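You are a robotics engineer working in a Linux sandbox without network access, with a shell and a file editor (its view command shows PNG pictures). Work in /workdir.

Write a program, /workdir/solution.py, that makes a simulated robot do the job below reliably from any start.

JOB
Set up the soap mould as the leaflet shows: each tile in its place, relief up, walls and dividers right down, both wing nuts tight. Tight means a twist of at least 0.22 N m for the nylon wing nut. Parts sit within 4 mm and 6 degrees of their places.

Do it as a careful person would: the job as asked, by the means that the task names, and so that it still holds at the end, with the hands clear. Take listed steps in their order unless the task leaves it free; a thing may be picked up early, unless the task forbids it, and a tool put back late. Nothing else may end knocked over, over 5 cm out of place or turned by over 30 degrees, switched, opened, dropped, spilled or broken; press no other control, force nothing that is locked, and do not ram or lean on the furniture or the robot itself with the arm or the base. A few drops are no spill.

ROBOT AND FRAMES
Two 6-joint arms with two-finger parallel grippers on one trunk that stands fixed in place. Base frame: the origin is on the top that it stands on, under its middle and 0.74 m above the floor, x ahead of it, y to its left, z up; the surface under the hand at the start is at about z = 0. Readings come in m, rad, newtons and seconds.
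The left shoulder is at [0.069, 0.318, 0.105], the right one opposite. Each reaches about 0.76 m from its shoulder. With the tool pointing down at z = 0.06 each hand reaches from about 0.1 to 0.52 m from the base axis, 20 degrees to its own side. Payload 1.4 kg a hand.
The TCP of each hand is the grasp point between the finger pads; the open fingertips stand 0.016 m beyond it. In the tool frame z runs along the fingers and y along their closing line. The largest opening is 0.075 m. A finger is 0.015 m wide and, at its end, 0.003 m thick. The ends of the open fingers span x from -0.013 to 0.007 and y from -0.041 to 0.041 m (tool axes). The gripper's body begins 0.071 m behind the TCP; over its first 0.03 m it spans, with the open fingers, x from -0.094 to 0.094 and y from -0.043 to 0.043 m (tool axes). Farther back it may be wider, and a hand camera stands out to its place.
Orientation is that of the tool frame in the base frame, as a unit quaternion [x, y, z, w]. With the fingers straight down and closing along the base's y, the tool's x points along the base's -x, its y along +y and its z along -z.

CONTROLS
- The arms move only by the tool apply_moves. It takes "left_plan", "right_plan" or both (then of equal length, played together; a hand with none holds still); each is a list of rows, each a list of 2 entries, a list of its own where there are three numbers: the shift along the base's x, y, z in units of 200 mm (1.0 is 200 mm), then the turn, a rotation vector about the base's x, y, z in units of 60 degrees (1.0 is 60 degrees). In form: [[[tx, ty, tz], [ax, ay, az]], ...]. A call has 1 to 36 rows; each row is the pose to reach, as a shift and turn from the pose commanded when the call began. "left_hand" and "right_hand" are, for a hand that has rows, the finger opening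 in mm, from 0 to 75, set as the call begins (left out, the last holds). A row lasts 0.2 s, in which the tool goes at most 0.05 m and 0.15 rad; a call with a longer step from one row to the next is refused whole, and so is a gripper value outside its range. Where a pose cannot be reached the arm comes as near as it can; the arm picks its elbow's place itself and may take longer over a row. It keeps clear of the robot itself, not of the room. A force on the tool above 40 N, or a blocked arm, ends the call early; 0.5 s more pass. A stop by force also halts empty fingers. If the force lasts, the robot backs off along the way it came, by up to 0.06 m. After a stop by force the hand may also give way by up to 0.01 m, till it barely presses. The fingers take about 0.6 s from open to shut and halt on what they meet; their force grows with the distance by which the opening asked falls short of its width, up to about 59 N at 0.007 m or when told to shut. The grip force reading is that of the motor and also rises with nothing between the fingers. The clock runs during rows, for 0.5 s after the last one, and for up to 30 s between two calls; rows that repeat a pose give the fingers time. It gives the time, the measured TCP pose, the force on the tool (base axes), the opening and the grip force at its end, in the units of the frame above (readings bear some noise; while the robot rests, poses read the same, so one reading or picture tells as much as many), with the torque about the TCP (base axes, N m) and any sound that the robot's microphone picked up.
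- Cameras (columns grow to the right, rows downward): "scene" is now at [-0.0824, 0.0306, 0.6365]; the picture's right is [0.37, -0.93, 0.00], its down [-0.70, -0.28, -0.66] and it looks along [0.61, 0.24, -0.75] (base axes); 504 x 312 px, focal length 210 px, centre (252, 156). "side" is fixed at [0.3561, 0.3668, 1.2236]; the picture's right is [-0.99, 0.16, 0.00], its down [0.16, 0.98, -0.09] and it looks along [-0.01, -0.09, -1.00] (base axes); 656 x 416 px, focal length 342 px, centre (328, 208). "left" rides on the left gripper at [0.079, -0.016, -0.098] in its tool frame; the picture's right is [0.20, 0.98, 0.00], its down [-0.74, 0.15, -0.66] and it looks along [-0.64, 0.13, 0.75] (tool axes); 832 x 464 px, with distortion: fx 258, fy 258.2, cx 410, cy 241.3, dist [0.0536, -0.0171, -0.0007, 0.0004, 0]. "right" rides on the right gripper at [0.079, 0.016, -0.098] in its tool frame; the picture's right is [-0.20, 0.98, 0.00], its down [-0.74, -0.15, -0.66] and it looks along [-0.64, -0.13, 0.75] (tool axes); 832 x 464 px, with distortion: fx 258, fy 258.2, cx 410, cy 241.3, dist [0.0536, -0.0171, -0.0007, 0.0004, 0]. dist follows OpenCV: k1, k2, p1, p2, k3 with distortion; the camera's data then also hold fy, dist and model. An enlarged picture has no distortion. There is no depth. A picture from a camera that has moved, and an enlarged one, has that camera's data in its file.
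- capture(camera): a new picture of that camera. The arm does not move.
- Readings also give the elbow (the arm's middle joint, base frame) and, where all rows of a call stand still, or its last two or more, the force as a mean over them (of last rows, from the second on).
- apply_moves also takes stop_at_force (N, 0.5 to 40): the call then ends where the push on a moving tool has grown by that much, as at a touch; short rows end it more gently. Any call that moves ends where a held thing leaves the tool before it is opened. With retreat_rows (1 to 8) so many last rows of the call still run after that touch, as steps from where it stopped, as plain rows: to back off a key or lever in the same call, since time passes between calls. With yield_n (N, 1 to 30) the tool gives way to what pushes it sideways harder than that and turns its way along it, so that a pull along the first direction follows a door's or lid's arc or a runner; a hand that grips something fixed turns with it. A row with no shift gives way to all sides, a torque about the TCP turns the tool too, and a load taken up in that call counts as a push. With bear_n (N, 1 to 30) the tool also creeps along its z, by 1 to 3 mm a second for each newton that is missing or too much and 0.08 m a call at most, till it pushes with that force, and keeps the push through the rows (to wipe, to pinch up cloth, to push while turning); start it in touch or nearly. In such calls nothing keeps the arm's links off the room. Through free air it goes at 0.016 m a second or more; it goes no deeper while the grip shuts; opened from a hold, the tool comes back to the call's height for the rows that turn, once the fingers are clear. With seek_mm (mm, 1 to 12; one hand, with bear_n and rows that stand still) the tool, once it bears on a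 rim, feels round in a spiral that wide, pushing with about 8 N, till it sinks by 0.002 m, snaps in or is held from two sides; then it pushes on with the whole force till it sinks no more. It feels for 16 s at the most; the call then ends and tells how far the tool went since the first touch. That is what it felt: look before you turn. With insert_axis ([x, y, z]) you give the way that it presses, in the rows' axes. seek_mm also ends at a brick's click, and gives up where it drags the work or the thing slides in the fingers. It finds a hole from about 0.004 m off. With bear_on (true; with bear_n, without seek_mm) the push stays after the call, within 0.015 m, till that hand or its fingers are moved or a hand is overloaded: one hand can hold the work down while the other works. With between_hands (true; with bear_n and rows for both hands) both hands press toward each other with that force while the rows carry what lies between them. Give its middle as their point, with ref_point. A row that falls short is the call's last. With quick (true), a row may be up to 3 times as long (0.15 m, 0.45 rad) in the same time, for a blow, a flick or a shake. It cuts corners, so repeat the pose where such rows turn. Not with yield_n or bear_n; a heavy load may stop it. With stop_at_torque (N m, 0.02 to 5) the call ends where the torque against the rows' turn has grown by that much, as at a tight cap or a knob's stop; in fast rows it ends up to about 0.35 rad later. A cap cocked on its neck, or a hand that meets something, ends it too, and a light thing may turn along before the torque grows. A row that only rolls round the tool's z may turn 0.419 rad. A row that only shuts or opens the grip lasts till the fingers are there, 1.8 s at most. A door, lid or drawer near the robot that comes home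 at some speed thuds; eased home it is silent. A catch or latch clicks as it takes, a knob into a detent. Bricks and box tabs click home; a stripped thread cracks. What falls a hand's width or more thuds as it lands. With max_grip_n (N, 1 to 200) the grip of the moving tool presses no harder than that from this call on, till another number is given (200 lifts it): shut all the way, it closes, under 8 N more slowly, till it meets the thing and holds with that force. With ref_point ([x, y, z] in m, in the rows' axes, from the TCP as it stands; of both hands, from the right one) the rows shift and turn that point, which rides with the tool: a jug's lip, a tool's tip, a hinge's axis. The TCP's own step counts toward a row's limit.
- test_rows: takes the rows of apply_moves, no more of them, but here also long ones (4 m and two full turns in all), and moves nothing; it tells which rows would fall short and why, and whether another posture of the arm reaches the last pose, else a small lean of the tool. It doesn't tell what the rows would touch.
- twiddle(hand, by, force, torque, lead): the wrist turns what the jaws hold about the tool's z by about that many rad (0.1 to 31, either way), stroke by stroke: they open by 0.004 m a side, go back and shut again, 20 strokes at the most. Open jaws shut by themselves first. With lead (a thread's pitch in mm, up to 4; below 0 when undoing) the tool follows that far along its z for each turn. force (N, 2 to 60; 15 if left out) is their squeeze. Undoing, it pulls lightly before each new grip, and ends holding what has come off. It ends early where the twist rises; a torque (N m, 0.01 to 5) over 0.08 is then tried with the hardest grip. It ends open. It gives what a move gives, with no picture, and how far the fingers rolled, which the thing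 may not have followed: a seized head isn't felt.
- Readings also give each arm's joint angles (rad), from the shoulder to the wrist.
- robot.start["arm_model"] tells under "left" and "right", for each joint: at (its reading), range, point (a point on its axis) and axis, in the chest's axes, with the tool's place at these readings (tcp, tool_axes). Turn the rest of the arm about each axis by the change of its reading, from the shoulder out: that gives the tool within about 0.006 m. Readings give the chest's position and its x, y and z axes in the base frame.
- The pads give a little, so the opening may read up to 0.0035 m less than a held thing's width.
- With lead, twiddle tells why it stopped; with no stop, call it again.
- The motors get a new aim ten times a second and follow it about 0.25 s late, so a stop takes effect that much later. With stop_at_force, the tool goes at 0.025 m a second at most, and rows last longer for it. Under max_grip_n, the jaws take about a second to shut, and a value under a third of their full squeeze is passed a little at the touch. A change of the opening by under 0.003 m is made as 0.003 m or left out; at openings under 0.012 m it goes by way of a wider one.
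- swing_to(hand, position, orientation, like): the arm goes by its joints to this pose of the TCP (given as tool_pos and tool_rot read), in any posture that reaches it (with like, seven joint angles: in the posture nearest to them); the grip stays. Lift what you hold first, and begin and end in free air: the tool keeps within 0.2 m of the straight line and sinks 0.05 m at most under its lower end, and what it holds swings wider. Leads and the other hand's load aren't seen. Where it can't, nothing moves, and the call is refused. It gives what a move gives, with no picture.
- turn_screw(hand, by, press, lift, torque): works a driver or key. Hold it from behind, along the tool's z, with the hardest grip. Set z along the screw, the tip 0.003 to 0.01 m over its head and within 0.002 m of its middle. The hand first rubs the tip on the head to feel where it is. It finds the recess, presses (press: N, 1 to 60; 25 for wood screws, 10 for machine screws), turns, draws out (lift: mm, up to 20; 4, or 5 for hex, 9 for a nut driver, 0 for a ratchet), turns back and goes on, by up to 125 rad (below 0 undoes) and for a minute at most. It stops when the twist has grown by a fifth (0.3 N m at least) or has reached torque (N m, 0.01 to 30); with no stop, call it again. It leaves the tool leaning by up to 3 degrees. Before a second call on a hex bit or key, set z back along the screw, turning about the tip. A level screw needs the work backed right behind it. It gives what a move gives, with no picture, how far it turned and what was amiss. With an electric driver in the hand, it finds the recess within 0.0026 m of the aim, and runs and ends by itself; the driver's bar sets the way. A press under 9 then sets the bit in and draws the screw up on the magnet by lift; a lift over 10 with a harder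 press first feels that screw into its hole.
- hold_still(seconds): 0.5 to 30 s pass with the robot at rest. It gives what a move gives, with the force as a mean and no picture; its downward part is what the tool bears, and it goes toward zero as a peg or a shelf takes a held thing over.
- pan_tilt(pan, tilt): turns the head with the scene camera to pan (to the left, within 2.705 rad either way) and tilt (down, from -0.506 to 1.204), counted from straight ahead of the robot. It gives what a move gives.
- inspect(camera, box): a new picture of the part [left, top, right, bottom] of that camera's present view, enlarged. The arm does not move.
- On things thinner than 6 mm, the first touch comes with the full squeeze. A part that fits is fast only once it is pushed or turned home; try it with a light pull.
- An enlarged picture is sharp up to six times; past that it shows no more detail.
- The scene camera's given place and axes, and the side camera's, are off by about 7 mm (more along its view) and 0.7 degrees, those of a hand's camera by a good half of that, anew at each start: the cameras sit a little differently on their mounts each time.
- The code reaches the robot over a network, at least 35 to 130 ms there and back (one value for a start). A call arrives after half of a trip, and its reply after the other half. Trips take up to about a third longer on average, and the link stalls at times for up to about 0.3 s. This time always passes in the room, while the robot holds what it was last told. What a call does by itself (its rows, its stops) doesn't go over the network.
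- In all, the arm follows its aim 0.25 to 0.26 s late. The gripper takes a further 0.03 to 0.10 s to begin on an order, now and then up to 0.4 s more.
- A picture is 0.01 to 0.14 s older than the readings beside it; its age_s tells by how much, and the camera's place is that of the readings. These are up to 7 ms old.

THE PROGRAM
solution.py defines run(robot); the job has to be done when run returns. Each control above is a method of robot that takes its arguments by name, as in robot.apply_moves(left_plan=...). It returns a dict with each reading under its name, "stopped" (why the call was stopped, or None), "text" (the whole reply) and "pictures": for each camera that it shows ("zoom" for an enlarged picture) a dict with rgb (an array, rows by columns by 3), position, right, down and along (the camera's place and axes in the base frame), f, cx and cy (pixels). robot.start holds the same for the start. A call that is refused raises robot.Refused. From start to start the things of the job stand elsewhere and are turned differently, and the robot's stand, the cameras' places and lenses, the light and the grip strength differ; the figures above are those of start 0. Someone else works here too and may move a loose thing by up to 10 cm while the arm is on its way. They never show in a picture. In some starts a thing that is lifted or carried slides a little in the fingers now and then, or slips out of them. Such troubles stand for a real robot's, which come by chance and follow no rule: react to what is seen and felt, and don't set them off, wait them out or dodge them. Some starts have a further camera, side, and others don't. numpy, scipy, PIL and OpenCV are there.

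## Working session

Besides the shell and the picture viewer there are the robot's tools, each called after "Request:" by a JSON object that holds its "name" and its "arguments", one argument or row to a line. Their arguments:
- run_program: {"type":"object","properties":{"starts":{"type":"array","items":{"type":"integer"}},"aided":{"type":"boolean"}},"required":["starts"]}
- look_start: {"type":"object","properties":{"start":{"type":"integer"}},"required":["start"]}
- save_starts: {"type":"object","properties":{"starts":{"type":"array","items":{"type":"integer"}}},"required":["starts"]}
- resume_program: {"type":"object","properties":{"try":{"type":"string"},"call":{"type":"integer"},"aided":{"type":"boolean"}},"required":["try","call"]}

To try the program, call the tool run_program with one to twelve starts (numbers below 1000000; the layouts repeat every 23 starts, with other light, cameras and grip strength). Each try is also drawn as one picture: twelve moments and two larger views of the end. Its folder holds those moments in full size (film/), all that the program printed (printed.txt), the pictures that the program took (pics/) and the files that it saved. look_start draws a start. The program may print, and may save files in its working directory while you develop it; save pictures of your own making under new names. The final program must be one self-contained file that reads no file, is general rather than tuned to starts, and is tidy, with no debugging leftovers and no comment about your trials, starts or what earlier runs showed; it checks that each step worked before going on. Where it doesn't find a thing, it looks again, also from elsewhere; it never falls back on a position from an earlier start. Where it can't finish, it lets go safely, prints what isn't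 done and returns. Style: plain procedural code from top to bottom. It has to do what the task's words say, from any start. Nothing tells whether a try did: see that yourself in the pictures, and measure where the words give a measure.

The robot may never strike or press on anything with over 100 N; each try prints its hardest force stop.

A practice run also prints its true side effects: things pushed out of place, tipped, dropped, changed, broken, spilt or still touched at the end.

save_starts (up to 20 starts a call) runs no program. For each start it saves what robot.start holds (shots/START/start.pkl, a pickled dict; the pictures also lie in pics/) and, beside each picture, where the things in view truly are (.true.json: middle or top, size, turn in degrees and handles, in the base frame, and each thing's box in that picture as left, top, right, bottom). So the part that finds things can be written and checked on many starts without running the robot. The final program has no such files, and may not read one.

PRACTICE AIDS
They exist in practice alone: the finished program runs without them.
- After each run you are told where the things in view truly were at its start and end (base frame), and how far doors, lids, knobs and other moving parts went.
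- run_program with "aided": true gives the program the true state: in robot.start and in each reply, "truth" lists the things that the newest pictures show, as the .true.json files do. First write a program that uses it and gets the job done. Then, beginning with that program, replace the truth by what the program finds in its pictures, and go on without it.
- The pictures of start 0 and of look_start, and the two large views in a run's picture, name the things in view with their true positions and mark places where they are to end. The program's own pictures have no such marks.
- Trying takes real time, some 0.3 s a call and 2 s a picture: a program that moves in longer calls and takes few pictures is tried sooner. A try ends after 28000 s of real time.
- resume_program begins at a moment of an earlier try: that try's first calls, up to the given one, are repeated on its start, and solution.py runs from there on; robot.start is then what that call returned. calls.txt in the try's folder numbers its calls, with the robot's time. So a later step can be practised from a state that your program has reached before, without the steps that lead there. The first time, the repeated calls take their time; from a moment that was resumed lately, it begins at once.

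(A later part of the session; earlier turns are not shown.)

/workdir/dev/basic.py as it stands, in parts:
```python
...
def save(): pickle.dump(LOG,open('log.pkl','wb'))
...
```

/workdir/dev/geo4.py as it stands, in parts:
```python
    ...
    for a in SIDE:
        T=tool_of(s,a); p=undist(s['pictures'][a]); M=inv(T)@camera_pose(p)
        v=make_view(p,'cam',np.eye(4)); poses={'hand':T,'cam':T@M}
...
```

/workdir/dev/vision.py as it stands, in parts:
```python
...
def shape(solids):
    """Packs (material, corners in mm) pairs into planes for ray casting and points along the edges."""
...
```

View /workdir/start0/pics/000_scene.png

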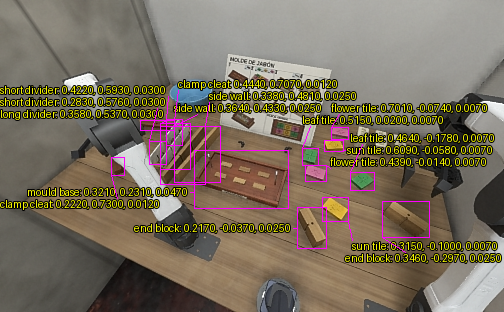

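View /workdir/start0/pics/000_side.png

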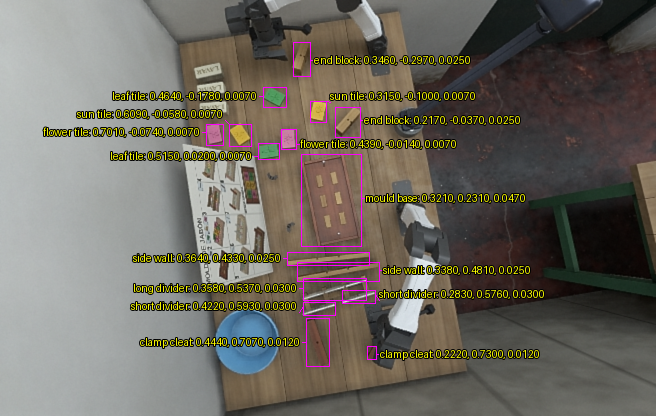

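```bash
cd /workdir; cat dev/geo3.py | head -40; cat dev/cal1.py; cat dev/exp5.py; cat dev/lm.py; cat dev/exp3.py; python -c "
import json
L=json.load(open('dev/layouts.json'))
for t in L['0']: print(t)
"; ls runs/008_start1 shots/0 shots/0/pics
```

```text
import pickle,time
for f in ['kin','vision','dbg','bundle']: exec(open(f'dev/{f}.py').read())
L=pickle.load(open('runs/005_start1/log.pkl','rb')); L6=pickle.load(open('runs/006_start1/log.pkl','rb'))
DQ={'left':np.radians([0.78,0.22,0.1,-1.58,-0.79,0.66]),'right':np.radians([0.54,0.38,-0.19,0,1.44,-3.27])}
DM={'left':np.r_[np.array([3.99,-3.58,-4])/1e3,np.radians([0.03,0.35,0.05])],'right':np.r_[np.array([-0.37,-4.33,0.5])/1e3,np.radians([0.2,0.36,0.03])]}
P0=dict(z0=16,a0=3,b0=-4,t0=2,z1=-4,a1=8,b1=-13,t1=5.5,z2=-48,a2=18,b2=-35,t2=22,z3=-58,a3=20,b3=-60,t3=23,y0=0,y2=0)
def fing(k):
    def fn(p):
        sec=lambda i,y=0:[(x,k*t,p[f'z{i}']) for x in(p[f'a{i}'],p[f'b{i}']) for t in(y,p[f't{i}'])]
        return [('black',sec(0,p['y0'])+sec(1,p['y0'])),('black',sec(1,p['y0'])+sec(2,p['y0'])),('unknown',sec(2,p['y0'])+sec(3,p['y0']))]
    return fn
F={1:fing(1),-1:fing(-1)}
body=shape([('unknown',cuboid(-80,10,-60,60,-110,-58))])
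def truetool(S,arm): return forward(arm,joints_for(arm,tool_of(S,arm))[0]+DQ[arm])
if __name__=='__main__':
    poses={};views=[];priors=[];items=[];extra=[]
    poses['hand']=pose(ry(-1.9)@DOWN,[0,0,3])
    for i,l in enumerate(L):
        if l['tag']!='finger': continue
        a=l['cam']; o=l['S'][a+'_opening']
        M=nudged(inv(tool_of(l['S'],a))@camera_pose(l['pic']),DM[a])
        if a not in poses: poses[a]=poses['hand']@M; priors.append(prior(a,'hand',M,1.0,0.15))
        v=make_view(l['pic'],a,np.eye(4)); n=f'h{i}'; poses[n]=poses['hand']; v['only']=[n]; v['i']=i; views.append(v)
        for k in F: items.append((n,F[k],pose(None,[0,k*o/2,0])))
        extra.append((n,body,np.eye(4)))
    free=['left','right']
    for i in (29,31,33):
        l=L6[i]; n=f'h{i}x'; poses[n]=truetool(l['S'],'left')
        M=nudged(inv(tool_of(l['S'],'right'))@camera_pose(l['pic']),DM['right'])
        poses[f'c{i}']=truetool(l['S'],'right')@M; priors.append(prior(f'c{i}',None,poses[f'c{i}'],3,0.4)); free.append(f'c{i}')
        v=make_view(l['pic'],f'c{i}',np.eye(4)); v['only']=[n]; v['i']=100+i; views.append(v)
        for k in F: items.append((n,F[k],pose(None,[0,k*0.0375,0])))
        extra.append((n,body,np.eye(4)))
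    vary=[k for k in P0 if k not in('z3','a3','b3','t3','y2','z0')]
    P,poses,scene=bundle(views,items,P0,vary,poses,priors,free,reaches=(25,20,15,10,8,6,4,3,2),extra=extra,psig=6)
    for p in priors: print(p['body'],diff(inv(poses['hand'])@poses[p['body']] if p['parent'] else poses[p['body']],p['nominal']))
    for a in SIDE: print(a,(inv(poses['hand'])@poses[a])[:3,3]*1e3)
    sheet([draw(v,[s for s in scene+extra if s[0] in v['only']],poses,v['only'],scale=0.95,spacing=1) for v in views if v['i'] in(24,50,129,133)],2)
import pickle,time
for f in ['kin','vision','dbg']: exec(open(f'dev/{f}.py').read())
from scipy.optimize import least_squares
P,poses,data=pickle.load(open('dev/geo2.pkl','rb'))
data=data[:32]
def torque(q):
    a1,a2,a3=q[1],q[1]+q[2]-FORE_BEND,q[1]+q[2]+q[3]
    return np.array([np.sin(a1),np.sin(a2),np.sin(a3)])
for mode in ['off','off+mount','off+mount+sag']:
  for arm in SIDE:
    D=[d for d in data if d[0]==arm]
    M=np.mean([inv(d[1])@d[2] for d in D],0); M[:3,:3]=Rotation.from_matrix(M[:3,:3]).as_matrix()
    qs=[joints_for(arm,d[2]@inv(M))[0] for d in D]
    def res(x,raw=False):
        out=[]
        for d,q in zip(D,qs):
            dq=x[:6].copy()
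            if 'sag' in mode: s=torque(q); dq[1]+=x[12]*s[0]; dq[3]+=x[13]*s[2]; dq[4]+=x[14]*np.sin(q[4]-np.pi/2)
            C=forward(arm,q+dq)@nudged(M,x[6:12]*('mount' in mode))
            C=nudged(pose(),[0,0,0,0,0,x[18]])@C; C[:3,3]+=x[15:18]
            out.append(diff(d[3],C))
        out=np.array(out)
        if raw: return out
        return np.r_[(out*[1,1,1,4,4,4]).ravel()*2,x[:6]/0.04,x[6:9]/0.003,x[9:12]/0.005,x[12:15]/0.03,x[15:18]/0.001,x[18]/0.005]
    x=least_squares(res,np.zeros(19)).x
    print(mode,arm,'dq',np.degrees(x[:6]),'mount',x[6:9]*1e3,np.degrees(x[9:12]),'sag',np.degrees(x[12:15]),'w',x[15:18]*1e3,np.degrees(x[18]).round(2),'\n    rms',res(x,True).std(0))
def run(robot):
    note(robot.start)
    rec=[]
    rng=np.random.default_rng(0)
    REST=np.array([-0.2,-0.6,1.4,0.9,np.pi/2,0])
    for a in SIDE:
        move(robot,a,pose(ry(-0.4)@DOWN,[0.38,0.3*SIDE[a],0.2]))
        travel(robot,a,forward(a,REST))
    for pan,tilt in[(0,0.95),(0.6,0.85),(-0.45,0.85)]:
        note(robot.pan_tilt(pan=pan,tilt=tilt))
        sc=shot(robot,'scene',tag='all')
        zoom_at(robot,'scene',sc,[0.266,-0.021,0.02],2.5,'base')
    a='right'
    for T0 in [pose(rz(0.3)@ry(-0.2)@DOWN,[0.3,-0.05,0.135]),pose(rz(-0.5)@ry(-0.4)@DOWN,[0.5,-0.2,0.10])]:
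        travel(robot,a,T0)
        r=note(robot.swing_to(hand=a,position=T0[:3,3].tolist(),orientation=Rotation.from_matrix(T0[:3,:3]).as_quat().tolist()))
        print(r['text'][:200])
        C=T0.copy(); q0=joints_for(a,T0)[0]
        for k in range(60):
            if k<24: q=q0+0.004*np.array([1,-1,1,-1,1,1])*[0,1,2,3,4,5,6,5,4,3,2,1,0,-1,-2,-3,-4,-5,-6,-5,-4,-3,-2,-1][k]
            else: q=q0+rng.normal(size=6)*0.012
            N=forward(a,q)
            if k>=45:
                path=[forward(a,q+0.012*s) for s in(1,-0.8,0.6,-0.4,0.2)]+[N]
            else: path=[N]*2
            note(robot.apply_moves(right_plan=rows_of(C,path))); C=N
            rec.append((q,joints(a),joints_for(a,tool(a))[0],S[a+'_force'],S[a+'_wrist_torque']))
    pickle.dump(rec,open('rec.pkl','wb'))
    save()
import sys,pickle,numpy as np
from PIL import Image, ImageDraw
# usage: lm.py run cols scale idx...
L=pickle.load(open(sys.argv[1]+'/log.pkl','rb'))
cols,sc=int(sys.argv[2]),float(sys.argv[3])
idx=[int(i) for i in sys.argv[4:]]
ims=[Image.fromarray(L[i]['pic']['rgb']) for i in idx]
ims=[i.resize((int(i.width*sc),int(i.height*sc)),Image.LANCZOS) for i in ims]
w=max(i.width for i in ims);h=max(i.height for i in ims)
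M=Image.new('RGB',(w*cols,h*((len(ims)+cols-1)//cols)));d=ImageDraw.Draw(M)
for k,i in enumerate(ims):
    M.paste(i,((k%cols)*w,(k//cols)*h)); d.text(((k%cols)*w+3,(k//cols)*h+3),f"{idx[k]} {L[idx[k]]['cam']} {L[idx[k]]['tag']}",fill=(255,255,0))
M.save('dev/a.png'); print(len(L))
def look_pose(arm,X,dist,az,el):
    # camera at X + dist*(direction), tool chosen so that X is ~25 deg above the optical axis
    d=np.array([np.cos(az)*np.cos(el),np.sin(az)*np.cos(el),-np.sin(el)])
    tilt=np.pi/2-el-0.3
    R=rz(az)@ry(-tilt)@DOWN
    return pose(R,np.array(X)-d*dist-R@np.array([0.079,-0.016*SIDE[arm],-0.098]))
def closeup(robot,arm,X,dist,az,el,zoom,tag):
    T=look_pose(arm,X,dist,az,el)
    if joints_for(arm,T)[1]<0.02 or T[2,3]<0.075: print('skip',tag,T[:3,3],joints_for(arm,T)); return
    U=T.copy(); U[2,3]=max(U[2,3],0.135)
    V=tool(arm); 
    if V[2,3]<0.13: V[2,3]=0.135; move(robot,arm,V,quiet=True)
    if travel(robot,arm,U) is None: return
    if U[2,3]>T[2,3]: move(robot,arm,T,quiet=True)
    p=shot(robot,arm,tag=tag)
    zoom_at(robot,arm,p,X,zoom,tag)
def run(robot):
    note(robot.start)
    b=truth(robot.start,'mould base')[0]; c=np.array(b['centre'])*[1,1,0]
    B=pose(rz(np.radians(b['yaw'])),c)
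    park={a:pose(rz(SIDE[a]*0.9)@ry(-0.6)@DOWN,[0.25,SIDE[a]*0.53,0.25]) for a in SIDE}
    for a in SIDE:
        move(robot,a,pose(ry(-0.4)@DOWN,[0.38,0.3*SIDE[a],0.2]))
    a='left'
    for az in (-1.2,0,1.2):
        closeup(robot,a,[0.3,0.34,0.02],0.26,az,1.0,2,'rack')
    closeup(robot,a,[0.21,0.35,0.03],0.2,1.3,0.9,3,'short')
    closeup(robot,a,[0.30,0.21,0.05],0.16,-0.3,1.25,4,'wall')
    closeup(robot,a,[0.30,0.26,0.04],0.18,1.3,1.0,3,'wall')
    closeup(robot,a,[0.469,0.544,0.01],0.2,0.2,0.9,2.5,'cleat')
    closeup(robot,a,[0.215,0.453,0.01],0.2,1.7,0.9,2.5,'cleat')
    for az in (-1.5,-0.5,0.5):
        closeup(robot,a,[0.44,0.13,0.0],0.19,az,1.1,4,'nut')
    travel(robot,a,park[a])
    a='right'
    closeup(robot,a,[0.24,-0.327,0.04],0.17,0,1.2,3,'block')
    closeup(robot,a,[0.314,-0.414,0.04],0.2,0,0.8,3,'block')
    closeup(robot,a,[0.259,-0.216,0.01],0.19,0.3,1.1,4,'tile')
    closeup(robot,a,apply(B,[0.1225,0,0.085]),0.16,1.2,0.7,6,'stud')
    # fingers of the left hand seen by the right camera
    travel(robot,a,pose(rz(0.8)@ry(-0.6)@DOWN,[0.3,-0.2,0.2]))
    X=np.array([0.33,0.06,0.16])
    T=look_pose('right',X,0.27,np.pi/2-0.3,0.45)
    travel(robot,'right',T)
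    for yaw in (0,-0.8,-1.57):
        travel(robot,'left',pose(rz(yaw)@ry(-0.25)@DOWN,X))
        p=shot(robot,'right',tag='hand')
        zoom_at(robot,'right',p,X+[0,0,0.03],2.5,'hand')
    save()
{'name': 'clamp cleat', 'centre': [0.222, 0.73, 0.012], 'size': [0.03, 0.156, 0.024], 'yaw': 141.0, 'tilt': 0, 'foot_top_z': [0.0, 0.024], 'box': [435, 130, 545, 268]}
{'name': 'clamp cleat', 'centre': [0.444, 0.707, 0.012], 'size': [0.03, 0.156, 0.024], 'yaw': 11.0, 'tilt': 0, 'foot_top_z': [0.0, 0.024], 'box': [355, 319, 467, 344]}
{'name': 'end block', 'centre': [0.217, -0.037, 0.025], 'size': [0.03, 0.102, 0.05], 'yaw': -50.0, 'tilt': 0, 'foot_top_z': [0.0, 0.05]}
{'name': 'end block', 'centre': [0.346, -0.297, 0.025], 'size': [0.03, 0.102, 0.05], 'yaw': -26.0, 'tilt': 0, 'foot_top_z': [0.0, 0.05]}
{'name': 'flower tile', 'centre': [0.439, -0.014, 0.007], 'size': [0.067, 0.047, 0.015], 'yaw': -93.0, 'tilt': 0, 'foot_top_z': [0.0, 0.015]}
{'name': 'flower tile', 'centre': [0.701, -0.074, 0.007], 'size': [0.067, 0.047, 0.015], 'yaw': -86.0, 'tilt': 0, 'foot_top_z': [0.0, 0.015]}
{'name': 'leaf tile', 'centre': [0.464, -0.178, 0.007], 'size': [0.067, 0.047, 0.015], 'yaw': -37.0, 'tilt': 0, 'foot_top_z': [0.0, 0.015]}
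{'name': 'leaf tile', 'centre': [0.515, 0.02, 0.007], 'size': [0.067, 0.047, 0.015], 'yaw': 0.0, 'tilt': 0, 'foot_top_z': [0.0, 0.015]}
{'name': 'long divider', 'centre': [0.358, 0.537, 0.03], 'size': [0.223, 0.004, 0.05], 'yaw': 7.0, 'tilt': 0, 'foot_top_z': [0.005, 0.055], 'box': [226, 189, 275, 264]}
{'name': 'mould base', 'centre': [0.321, 0.231, 0.047], 'size': [0.304, 0.156, 0.094], 'yaw': -87.0, 'tilt': 0, 'foot_top_z': [0.0, 0.094], 'box': [-49, 114, 128, 301]}
{'name': 'short divider', 'centre': [0.283, 0.576, 0.03], 'size': [0.111, 0.004, 0.05], 'yaw': 7.0, 'tilt': 0, 'foot_top_z': [0.005, 0.055], 'box': [294, 181, 328, 273]}
{'name': 'short divider', 'centre': [0.422, 0.593, 0.03], 'size': [0.111, 0.004, 0.05], 'yaw': 7.0, 'tilt': 0, 'foot_top_z': [0.005, 0.055], 'box': [317, 284, 336, 367]}
{'name': 'side wall', 'centre': [0.364, 0.433, 0.025], 'size': [0.28, 0.014, 0.05], 'yaw': -3.0, 'tilt': 0, 'foot_top_z': [0.0, 0.05], 'box': [53, 130, 196, 363]}
{'name': 'side wall', 'centre': [0.338, 0.481, 0.025], 'size': [0.28, 0.014, 0.05], 'yaw': 1.0, 'tilt': 0, 'foot_top_z': [0.0, 0.05], 'box': [110, 107, 239, 299]}
{'name': 'sun tile', 'centre': [0.609, -0.058, 0.007], 'size': [0.067, 0.047, 0.015], 'yaw': -65.0, 'tilt': 0, 'foot_top_z': [0.0, 0.015]}
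{'name': 'sun tile', 'centre': [0.315, -0.1, 0.007], 'size': [0.067, 0.047, 0.015], 'yaw': 68.0, 'tilt': 0, 'foot_top_z': [0.0, 0.015]}
runs/008_start1:
calls.txt
film
film.png
log.pkl
pics
printed.txt
rec.pkl
solution.py

shots/0:
pics
start.pkl

shots/0/pics:
000_left.json
000_left.png
000_left.true.json
000_right.json
000_right.png
000_right.true.json
000_scene.json
000_scene.png
000_scene.true.json
000_side.json
000_side.png
000_side.true.json
```

```bash
cd /workdir; cat > dev/t.py <<'E'
import pickle,numpy as np,cv2,json
from PIL import Image
ims=[]
for s in range(23):
    st=pickle.load(open(f'shots/{s}/start.pkl','rb'))
    p=st['pictures']['scene']
    im=p['rgb']
    ims.append(cv2.resize(im[20:190,130:400],None,fx=1.2,fy=1.2,interpolation=cv2.INTER_CUBIC))
h,w=ims[0].shape[:2]
M=np.zeros((h*5,w*5,3),np.uint8)
for k,i in enumerate(ims):
    cv2.putText(i,str(k),(3,15),0,0.5,(255,255,0),1)
    M[(k//5)*h:,(k%5)*w:][:h,:w]=i
Image.fromarray(M).save('dev/a.png')
E
python dev/t.py; cat shots/0/pics/000_scene.true.json | head -c 1500
```

```text
{"time_s": 0.0, "things": [{"name": "mould base", "centre": [0.321, 0.231, 0.047], "size": [0.304, 0.156, 0.094], "yaw": -87.0, "tilt": 0, "foot_top_z": [0.0, 0.094], "box": [194, 150, 288, 208]}, {"name": "flower tile", "centre": [0.439, -0.014, 0.007], "size": [0.067, 0.047, 0.015], "yaw": -93.0, "tilt": 0, "foot_top_z": [0.0, 0.015], "box": [305, 165, 326, 181]}, {"name": "sun tile", "centre": [0.609, -0.058, 0.007], "size": [0.067, 0.047, 0.015], "yaw": -65.0, "tilt": 0, "foot_top_z": [0.0, 0.015], "box": [324, 140, 343, 151]}, {"name": "leaf tile", "centre": [0.464, -0.178, 0.007], "size": [0.067, 0.047, 0.015], "yaw": -37.0, "tilt": 0, "foot_top_z": [0.0, 0.015], "box": [350, 172, 374, 190]}, {"name": "leaf tile", "centre":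 [0.515, 0.02, 0.007], "size": [0.067, 0.047, 0.015], "yaw": 0.0, "tilt": 0, "foot_top_z": [0.0, 0.015], "box": [302, 148, 318, 165]}, {"name": "sun tile", "centre": [0.315, -0.1, 0.007], "size": [0.067, 0.047, 0.015], "yaw": 68.0, "tilt": 0, "foot_top_z": [0.0, 0.015], "box": [322, 197, 348, 221]}, {"name": "flower tile", "centre": [0.701, -0.074, 0.007], "size": [0.067, 0.047, 0.015], "yaw": -86.0, "tilt": 0, "foot_top_z": [0.0, 0.015], "box": [331, 127, 348, 139]}, {"name": "long divider", "centre": [0.358, 0.537, 0.03], "size": [0.223, 0.004, 0.05], "yaw": 7.0, "tilt": 0, "foot_top_z": [0.005, 0.055], "box": [160, 123, 190, 169]}, {"name": "side wall", "centre": [0.364, 0.433, 0.025], "size": [0.28, 0.014, 0.05], "yaw": -3.0, "tilt": 0, "foot_top_
```

View /workdir/dev/a.png

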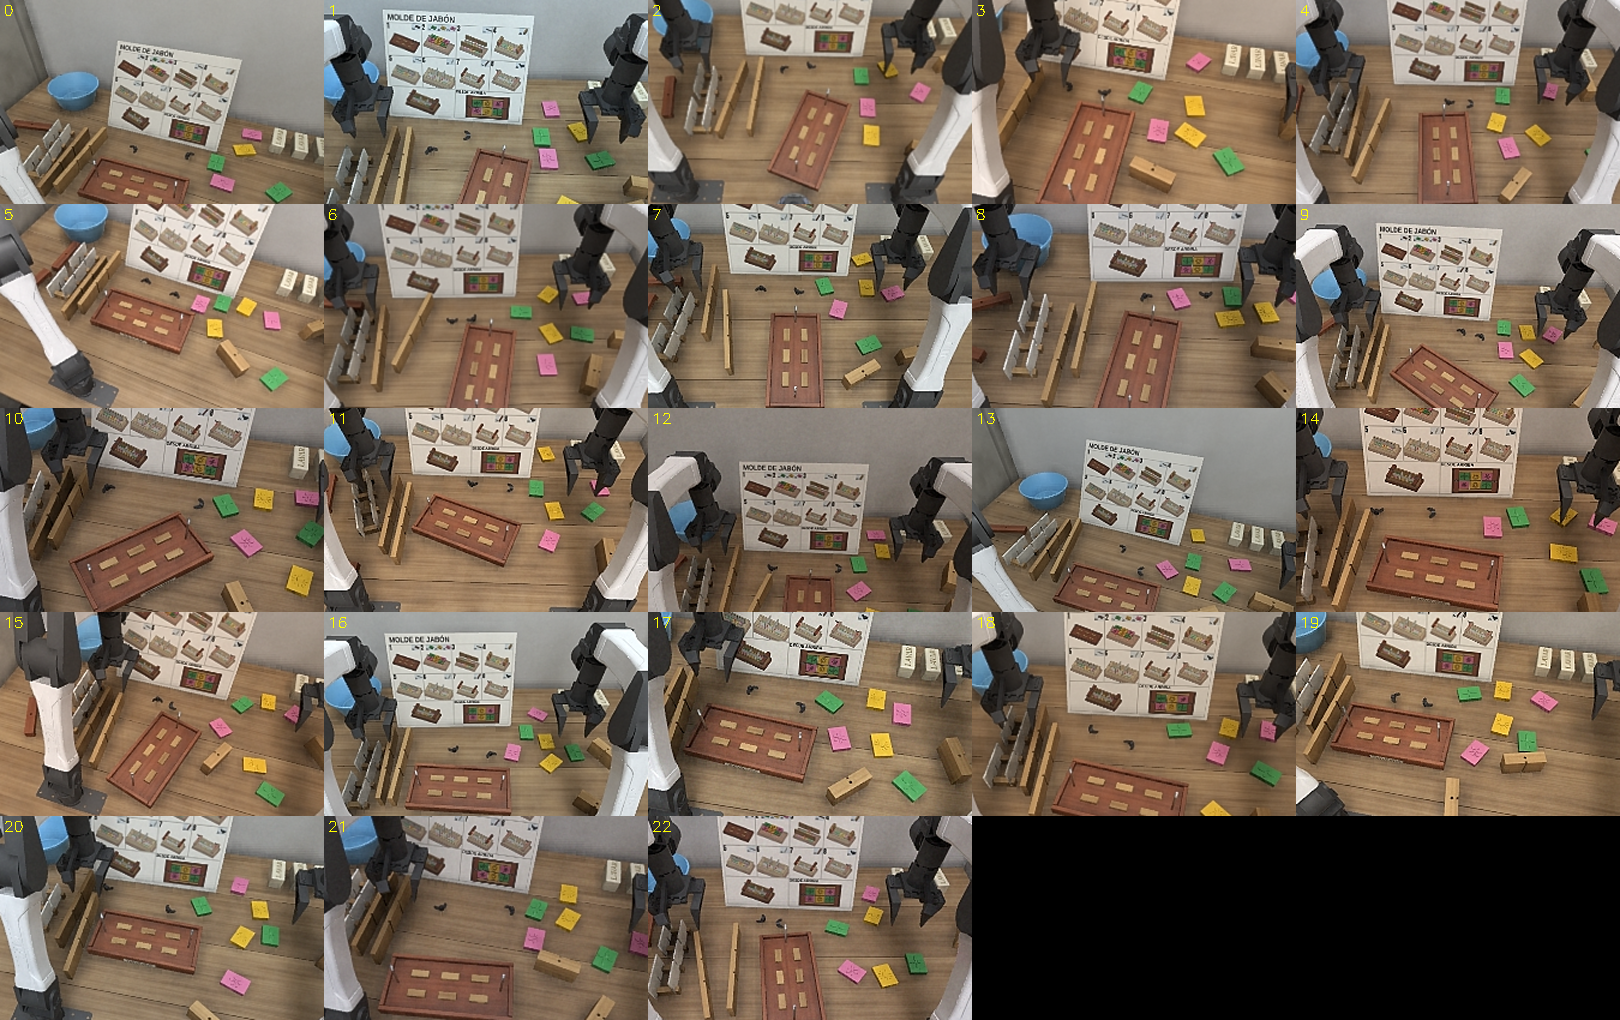

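```bash
cd /workdir; cat > dev/t.py <<'E'
import pickle,numpy as np,cv2,json
from PIL import Image
c={0:(186,128),1:(488,107),2:(838,40),3:(1140,58),4:(1488,69),5:(213,273),6:(485,283),7:(818,262),8:(1203,266),9:(1472,303),10:(200,466),11:(507,462),12:(830,540),13:(1160,525),14:(1478,479),15:(196,678),16:(485,712),17:(823,665),18:(1176,703),19:(1468,664),20:(183,872),21:(492,870),22:(818,893)}
ims=[]
for s in range(23):
    st=pickle.load(open(f'shots/{s}/start.pkl','rb'))
    im=st['pictures']['scene']['rgb']
    x,y=c[s]; x=int((x-324*(s%5))/1.2+130); y=int((y-204*(s//5))/1.2+20)
    ims.append(cv2.resize(im[y-18:y+18,x-30:x+30],None,fx=4,fy=4,interpolation=cv2.INTER_CUBIC))
h,w=ims[0].shape[:2]
M=np.zeros((h*4,w*6,3),np.uint8)
for k,i in enumerate(ims):
    cv2.putText(i,str(k),(3,15),0,0.5,(0,0,255),1)
    M[(k//6)*h:,(k%6)*w:][:h,:w]=i
Image.fromarray(M).save('dev/a.png')
E
python dev/t.py
```

```text
(no output)
```

View /workdir/dev/a.png

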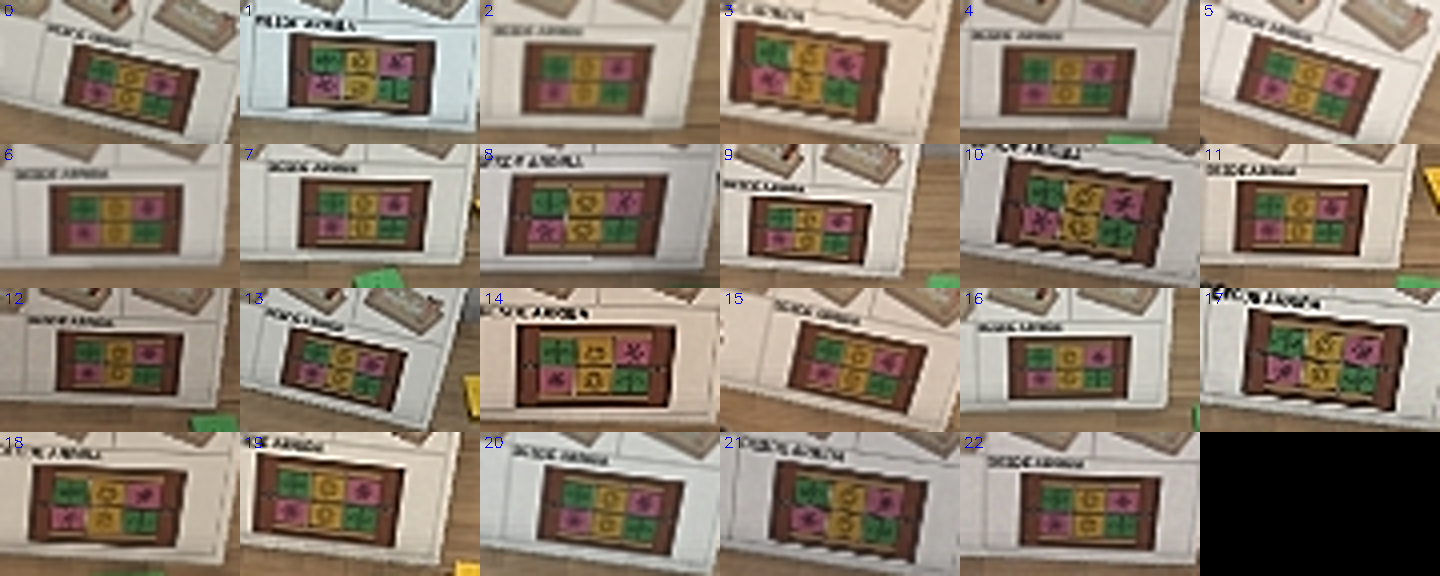

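```bash
cd /workdir; python - <<'E'
import pickle
for r in ['005','006','007','008']:
    L=pickle.load(open(f'runs/{r}_start1/log.pkl','rb'))
    print(r,[(i,l['cam'][0],l['tag']) for i,l in enumerate(L)])
E
ls runs
```

```text
005 [(0, 's', 'all'), (1, 's', 'base'), (2, 's', 'base'), (3, 's', 'base'), (4, 's', 'base'), (5, 's', 'base'), (6, 's', 'base'), (7, 's', 'base'), (8, 'l', 'base'), (9, 'l', 'base'), (10, 'l', 'base'), (11, 'l', 'base'), (12, 'l', 'base'), (13, 'l', 'base'), (14, 'l', 'base'), (15, 'l', 'base'), (16, 'l', 'base'), (17, 'l', 'base'), (18, 'l', 'base'), (19, 'l', 'base'), (20, 'l', 'base'), (21, 'l', 'base'), (22, 'l', 'base'), (23, 'l', 'base'), (24, 'l', 'finger'), (25, 'l', 'finger'), (26, 'l', 'finger'), (27, 'l', 'finger'), (28, 'l', 'finger'), (29, 'l', 'finger'), (30, 'r', 'base'), (31, 'r', 'base'), (32, 'r', 'base'), (33, 'r', 'base'), (34, 'r', 'base'), (35, 'r', 'base'), (36, 'r', 'base'), (37, 'r', 'base'), (38, 'r', 'base'), (39, 'r', 'base'), (40, 'r', 'base'), (41, 'r', 'base'), (42, 'r', 'base'), (43, 'r', 'base'), (44, 'r', 'base'), (45, 'r', 'base'), (46, 'r', 'finger'), (47, 'r', 'finger'), (48, 'r', 'finger'), (49, 'r', 'finger'), (50, 'r', 'finger'), (51, 'r', 'finger')]
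006 [(0, 'l', 'rack'), (1, 'l', 'rack'), (2, 'l', 'rack'), (3, 'l', 'rack'), (4, 'l', 'rack'), (5, 'l', 'rack'), (6, 'l', 'short'), (7, 'l', 'short'), (8, 'l', 'wall'), (9, 'l', 'wall'), (10, 'l', 'wall'), (11, 'l', 'wall'), (12, 'l', 'cleat'), (13, 'l', 'cleat'), (14, 'l', 'cleat'), (15, 'l', 'cleat'), (16, 'l', 'nut'), (17, 'l', 'nut'), (18, 'l', 'nut'), (19, 'l', 'nut'), (20, 'r', 'block'), (21, 'r', 'block'), (22, 'r', 'block'), (23, 'r', 'block'), (24, 'r', 'tile'), (25, 'r', 'tile'), (26, 'r', 'stud'), (27, 'r', 'stud'), (28, 'r', 'hand'), (29, 'r', 'hand'), (30, 'r', 'hand'), (31, 'r', 'hand'), (32, 'r', 'hand'), (33, 'r', 'hand')]
007 [(0, 'r', 'corner'), (1, 'r', 'corner'), (2, 'r', 'corner'), (3, 'r', 'corner'), (4, 'r', 'corner'), (5, 'r', 'corner'), (6, 'r', 'pad'), (7, 'r', 'pad'), (8, 'r', 'pad'), (9, 'r', 'pad')]
008 [(0, 's', 'all'), (1, 's', 'base'), (2, 's', 'all'), (3, 's', 'base'), (4, 's', 'all'), (5, 's', 'base')]
003_start0
004_start1
005_start1
006_start1
007_start1
008_start1
```

```bash
cd /workdir; python dev/lm.py runs/006_start1 2 0.9 25 17 19 27 1 7
```

```text
34
```

View /workdir/dev/a.png

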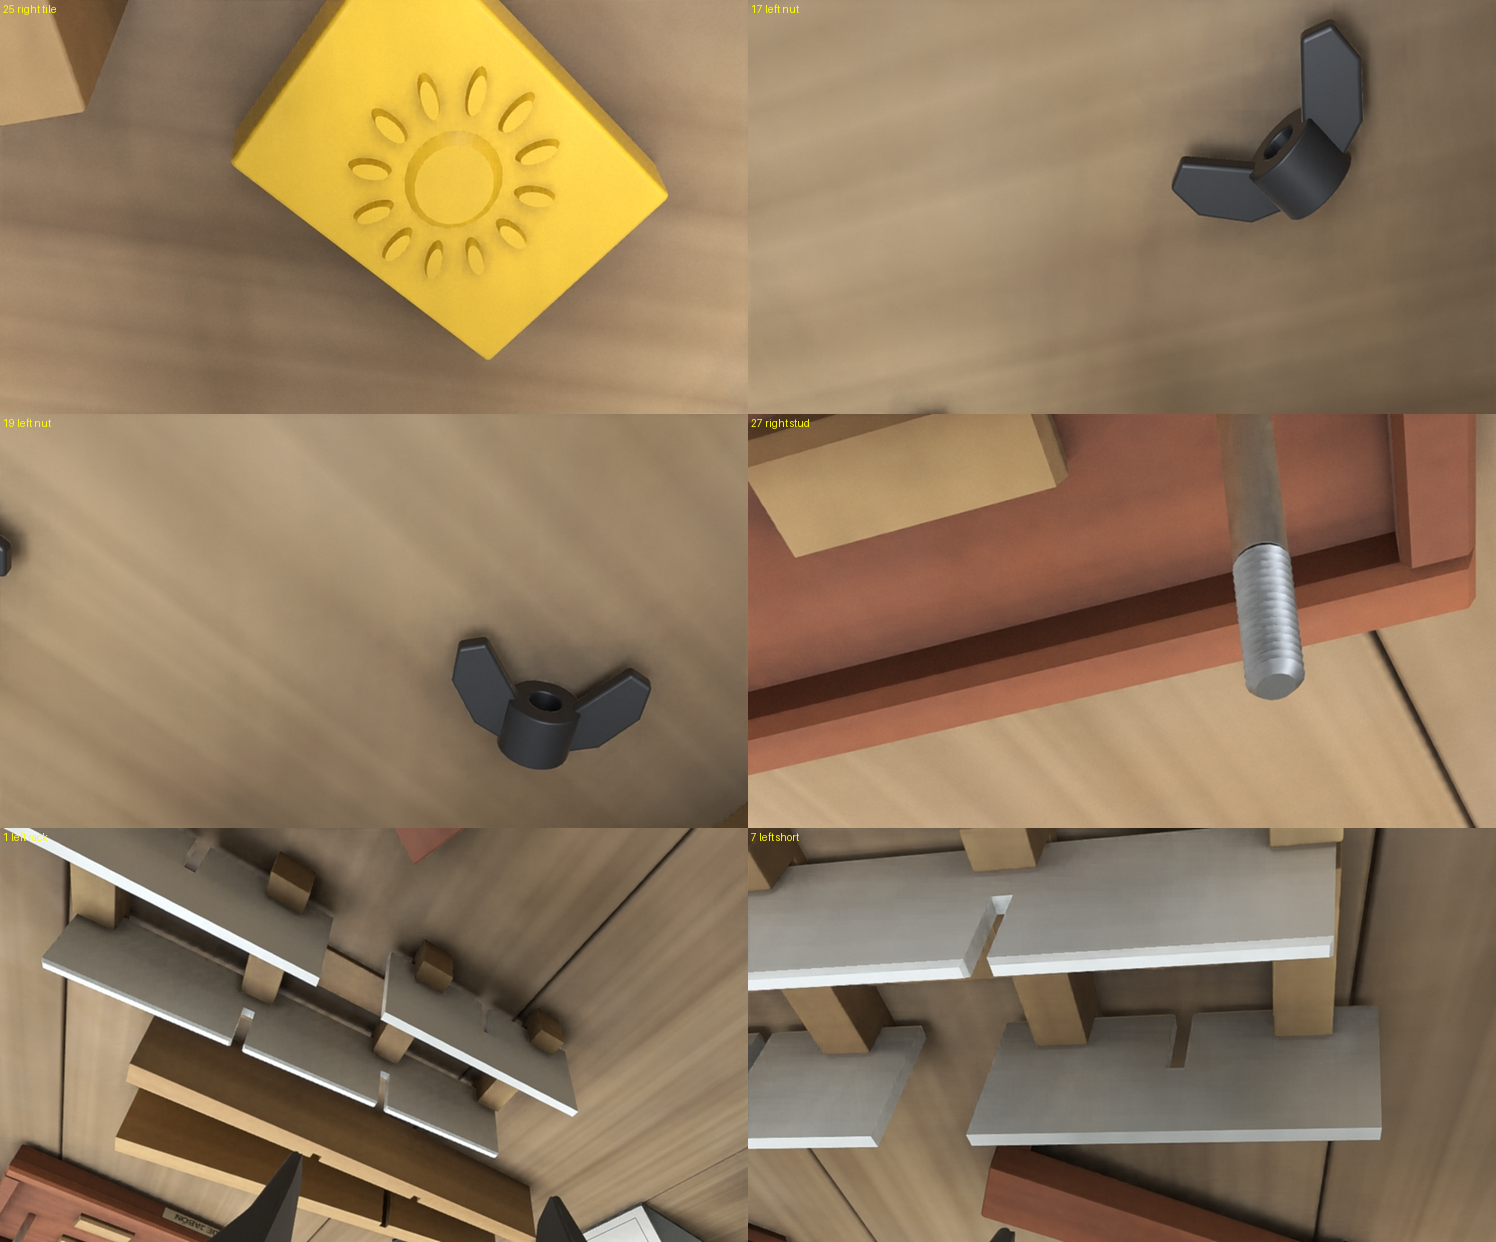

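```bash
cd /workdir; python dev/lm.py runs/006_start1 3 0.62 28 30 32 29 31 33; python - <<'E'
import pickle,numpy as np
np.set_printoptions(precision=1,suppress=True,linewidth=200)
rec=pickle.load(open('runs/008_start1/rec.pkl','rb'))
for k in list(range(0,36))+list(range(60,72)):
    q,j,ji,F,T=rec[k]
    print(k,'cmd',(q-rec[0 if k<60 else 60][0])*1e3,'lag',(q-ji)*1e3,'F',np.array(F))
E
```

```text
34
0 cmd [0. 0. 0. 0. 0. 0.] lag [-2.2  6.4 -5.1  3.8 -1.   2.9] F [-0.2 -0.1  0.2]
1 cmd [ 4. -4.  4. -4.  4.  4.] lag [ 1.3  1.1  1.  -2.7  4.1  6.3] F [0.4 0.3 0. ]
2 cmd [ 8. -8.  8. -8.  8.  8.] lag [ 1.5 -0.8  2.8 -5.2  3.2  2.8] F [ 0.1  0.1 -0.3]
3 cmd [ 12. -12.  12. -12.  12.  12.] lag [ 4.3 -5.  -1.   2.9  8.9  5.8] F [2.5 1.2 0.5]
4 cmd [ 16. -16.  16. -16.  16.  16.] lag [ 8.3 -9.   3.  -1.1 12.9  9.8] F [1.6 0.8 1.9]
5 cmd [ 20. -20.  20. -20.  20.  20.] lag [ 3.9 -9.9  3.1 -4.1  6.8  4.5] F [1.5 1.  1. ]
6 cmd [ 24. -24.  24. -24.  24.  24.] lag [  6.5 -13.7   6.5  -7.8  10.5   7.1] F [1.2 1.2 0.3]
7 cmd [ 20. -20.  20. -20.  20.  20.] lag [ 1.9 -8.8  0.7 -4.2  4.8  2.6] F [ 1.   1.1 -0.4]
8 cmd [ 16. -16.  16. -16.  16.  16.] lag [ 1.6 -4.2 -8.2  5.6  2.9  0.2] F [0.7 0.5 0.1]
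9 cmd [ 12. -12.  12. -12.  12.  12.] lag [ -2.4  -1.  -10.7   2.9  -2.   -6.4] F [-0.9  0.  -0.1]
10 cmd [ 8. -8.  8. -8.  8.  8.] lag [ -5.    2.8 -14.4   7.1  -5.8  -9. ] F [-0.4 -0.4 -0.1]
11 cmd [ 4. -4.  4. -4.  4.  4.] lag [ -5.1   7.7 -15.3   9.9  -2.6  -3.4] F [-1.8 -0.7 -1.7]
12 cmd [0. 0. 0. 0. 0. 0.] lag [ -4.1  10.4 -16.5  11.7  -7.3  -2.3] F [-0.5 -0.4 -0.4]
13 cmd [-4.  4. -4.  4. -4. -4.] lag [ -7.6   7.5  -9.6   7.1 -10.3  -6.4] F [-1.6 -1.9 -1.4]
14 cmd [-8.  8. -8.  8. -8. -8.] lag [-3.5  3.9 -4.3  3.2 -5.8 -7.4] F [-2.3 -0.4 -0.6]
15 cmd [-12.  12. -12.  12. -12. -12.] lag [-4.   8.5 -8.3  6.9 -9.2 -7.9] F [-2.1 -0.5 -1.5]
16 cmd [-16.  16. -16.  16. -16. -16.] lag [-2.8  4.6 -4.3  1.4 -4.9 -4.1] F [-1.6 -0.9 -0.8]
17 cmd [-20.  20. -20.  20. -20. -20.] lag [-5.   8.9 -8.7  5.7 -8.6 -6.3] F [-0.6  0.  -0.6]
18 cmd [-24.  24. -24.  24. -24. -24.] lag [-1.8  6.8 -6.5  1.9 -6.1 -7.9] F [-1.9 -1.3 -0.4]
19 cmd [-20.  20. -20.  20. -20. -20.] lag [ 0.1  3.4 -2.8 -0.8 -3.4 -3.9] F [-0.2  0.3  0.1]
20 cmd [-16.  16. -16.  16. -16. -16.] lag [ 2.  -2.4  2.7 -4.7  0.5  0. ] F [-1.5 -2.  -1.7]
21 cmd [-12.  12. -12.  12. -12. -12.] lag [ 4.2 -4.   5.7 -1.4  2.6  0.7] F [1.7 0.4 0.8]
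22 cmd [-8.  8. -8.  8. -8. -8.] lag [ 5.5 -8.4  9.8 -5.3  6.4  4. ] F [0.7 0.2 0.4]
23 cmd [-4.  4. -4.  4. -4. -4.] lag [  5.5 -10.1   6.8  -3.    8.8   8.5] F [2.  0.6 0.4]
24 cmd [ 1.5 -1.6  7.7  1.3 -6.4  4.3] lag [ 3.9 -7.4 -0.5 -0.4  5.5  3.3] F [1.5 1.2 0.9]
25 cmd [ 15.6  11.4  -8.4 -15.2  -7.5   0.5] lag [ 2.8  2.9 -7.1 -5.9  4.3 -0.5] F [-0.6 -1.1 -0.4]
26 cmd [-27.9  -2.6 -15.   -8.8  -6.5  -3.8] lag [ -0.9 -10.9  -8.7   0.7   7.    0.7] F [-1.2 -0.6 -1.1]
27 cmd [ 4.9 12.5 -1.5 16.4 -8.   4.2] lag [6.8 4.8 3.5 5.1 2.9 4.8] F [ 0.   0.1 -0.2]
28 cmd [ 10.8   1.1  -8.9 -11.1  -5.5   2.6] lag [ 6.  -6.3 -3.6 -5.7  4.4  3.9] F [ 0.2 -0.4  0.2]
29 cmd [-12.1  -2.5  -1.9   6.5   2.6   4.3] lag [-7.4 -9.4  3.3  5.3  7.8  3. ] F [0.1 1.2 0.5]
30 cmd [ -7.8  -1.6   9.4  17.9 -15.1  18.2] lag [-0.1 -8.5  6.3  5.1 -3.1  8. ] F [0.5 0.9 0.8]
31 cmd [16.2  9.4  3.2 -3.8 17.5 23.5] lag [11.5  4.9 -3.1 -5.8 12.3  7.1] F [-0.4 -0.2 -0.8]
32 cmd [ 21.6  15.8   4.3 -14.5  -0.1   7.9] lag [ 4.4 10.6 -2.1 -3.6 -2.7 -2.3] F [-1.3  0.4  0.9]
33 cmd [-15.5   4.7   5.2   8.4 -14.2  -7.9] lag [-4.2 -1.4 -0.1  6.9 -5.1 -3.7] F [0.5 1.4 0.7]
34 cmd [ -5.2 -14.   20.9  -6.    3.9  -3.1] lag [  4.6 -13.6   6.8  -3.6  11.8   1.8] F [0.7 1.2 0.1]
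35 cmd [ 19.   15.8   7.6 -26.4   0.6   8.2] lag [ 5.4  9.8 -7.8 -6.4  7.3  4.7] F [-0.7 -2.2 -1.6]
60 cmd [0. 0. 0. 0. 0. 0.] lag [-0.6  7.  -2.7  3.2 11.6  8.2] F [-1.3  0.8 -1.2]
61 cmd [ 4. -4.  4. -4.  4.  4.] lag [-0.8  4.  -0.1  0.5  4.9  0.9] F [1.4 0.8 0.2]
62 cmd [ 8. -8.  8. -8.  8.  8.] lag [ 1.6 -0.6  6.  -5.5  8.4  3.3] F [ 1.5 -0.1  0.8]
63 cmd [ 12. -12.  12. -12.  12.  12.] lag [ 5.9 -3.7 -0.1 -1.8 14.6  3. ] F [0.7 0.4 0.6]
64 cmd [ 16. -16.  16. -16.  16.  16.] lag [ 3.9 -7.4  2.  -3.4 12.1  6.2] F [1.4 0.5 1.3]
65 cmd [ 20. -20.  20. -20.  20.  20.] lag [  5.7 -10.9   5.1  -6.3   9.3   4.7] F [ 0.8 -0.2  0.1]
66 cmd [ 24. -24.  24. -24.  24.  24.] lag [  6.3 -14.7   9.2  -5.7  14.1   7.8] F [1.6 0.4 0. ]
67 cmd [ 20. -20.  20. -20.  20.  20.] lag [ 2.1 -7.8 -2.5  3.  10.1  3.6] F [2.  0.4 0.9]
68 cmd [ 16. -16.  16. -16.  16.  16.] lag [-1.3 -5.9 -3.6 -0.9  5.6 -0.7] F [ 0.7 -0.3 -1. ]
69 cmd [ 12. -12.  12. -12.  12.  12.] lag [-3.9 -2.7 -4.5  0.8  1.7 -5.3] F [-0.6 -0.5 -1. ]
70 cmd [ 8. -8.  8. -8.  8.  8.] lag [-5.2  2.4 -4.5  1.9 -2.6 -8.3] F [-1.6 -1.2 -0.5]
71 cmd [ 4. -4.  4. -4.  4.  4.] lag [ -6.6   4.4   0.7  -4.2  -4.  -10.5] F [-0.1  0.3 -0.9]
```

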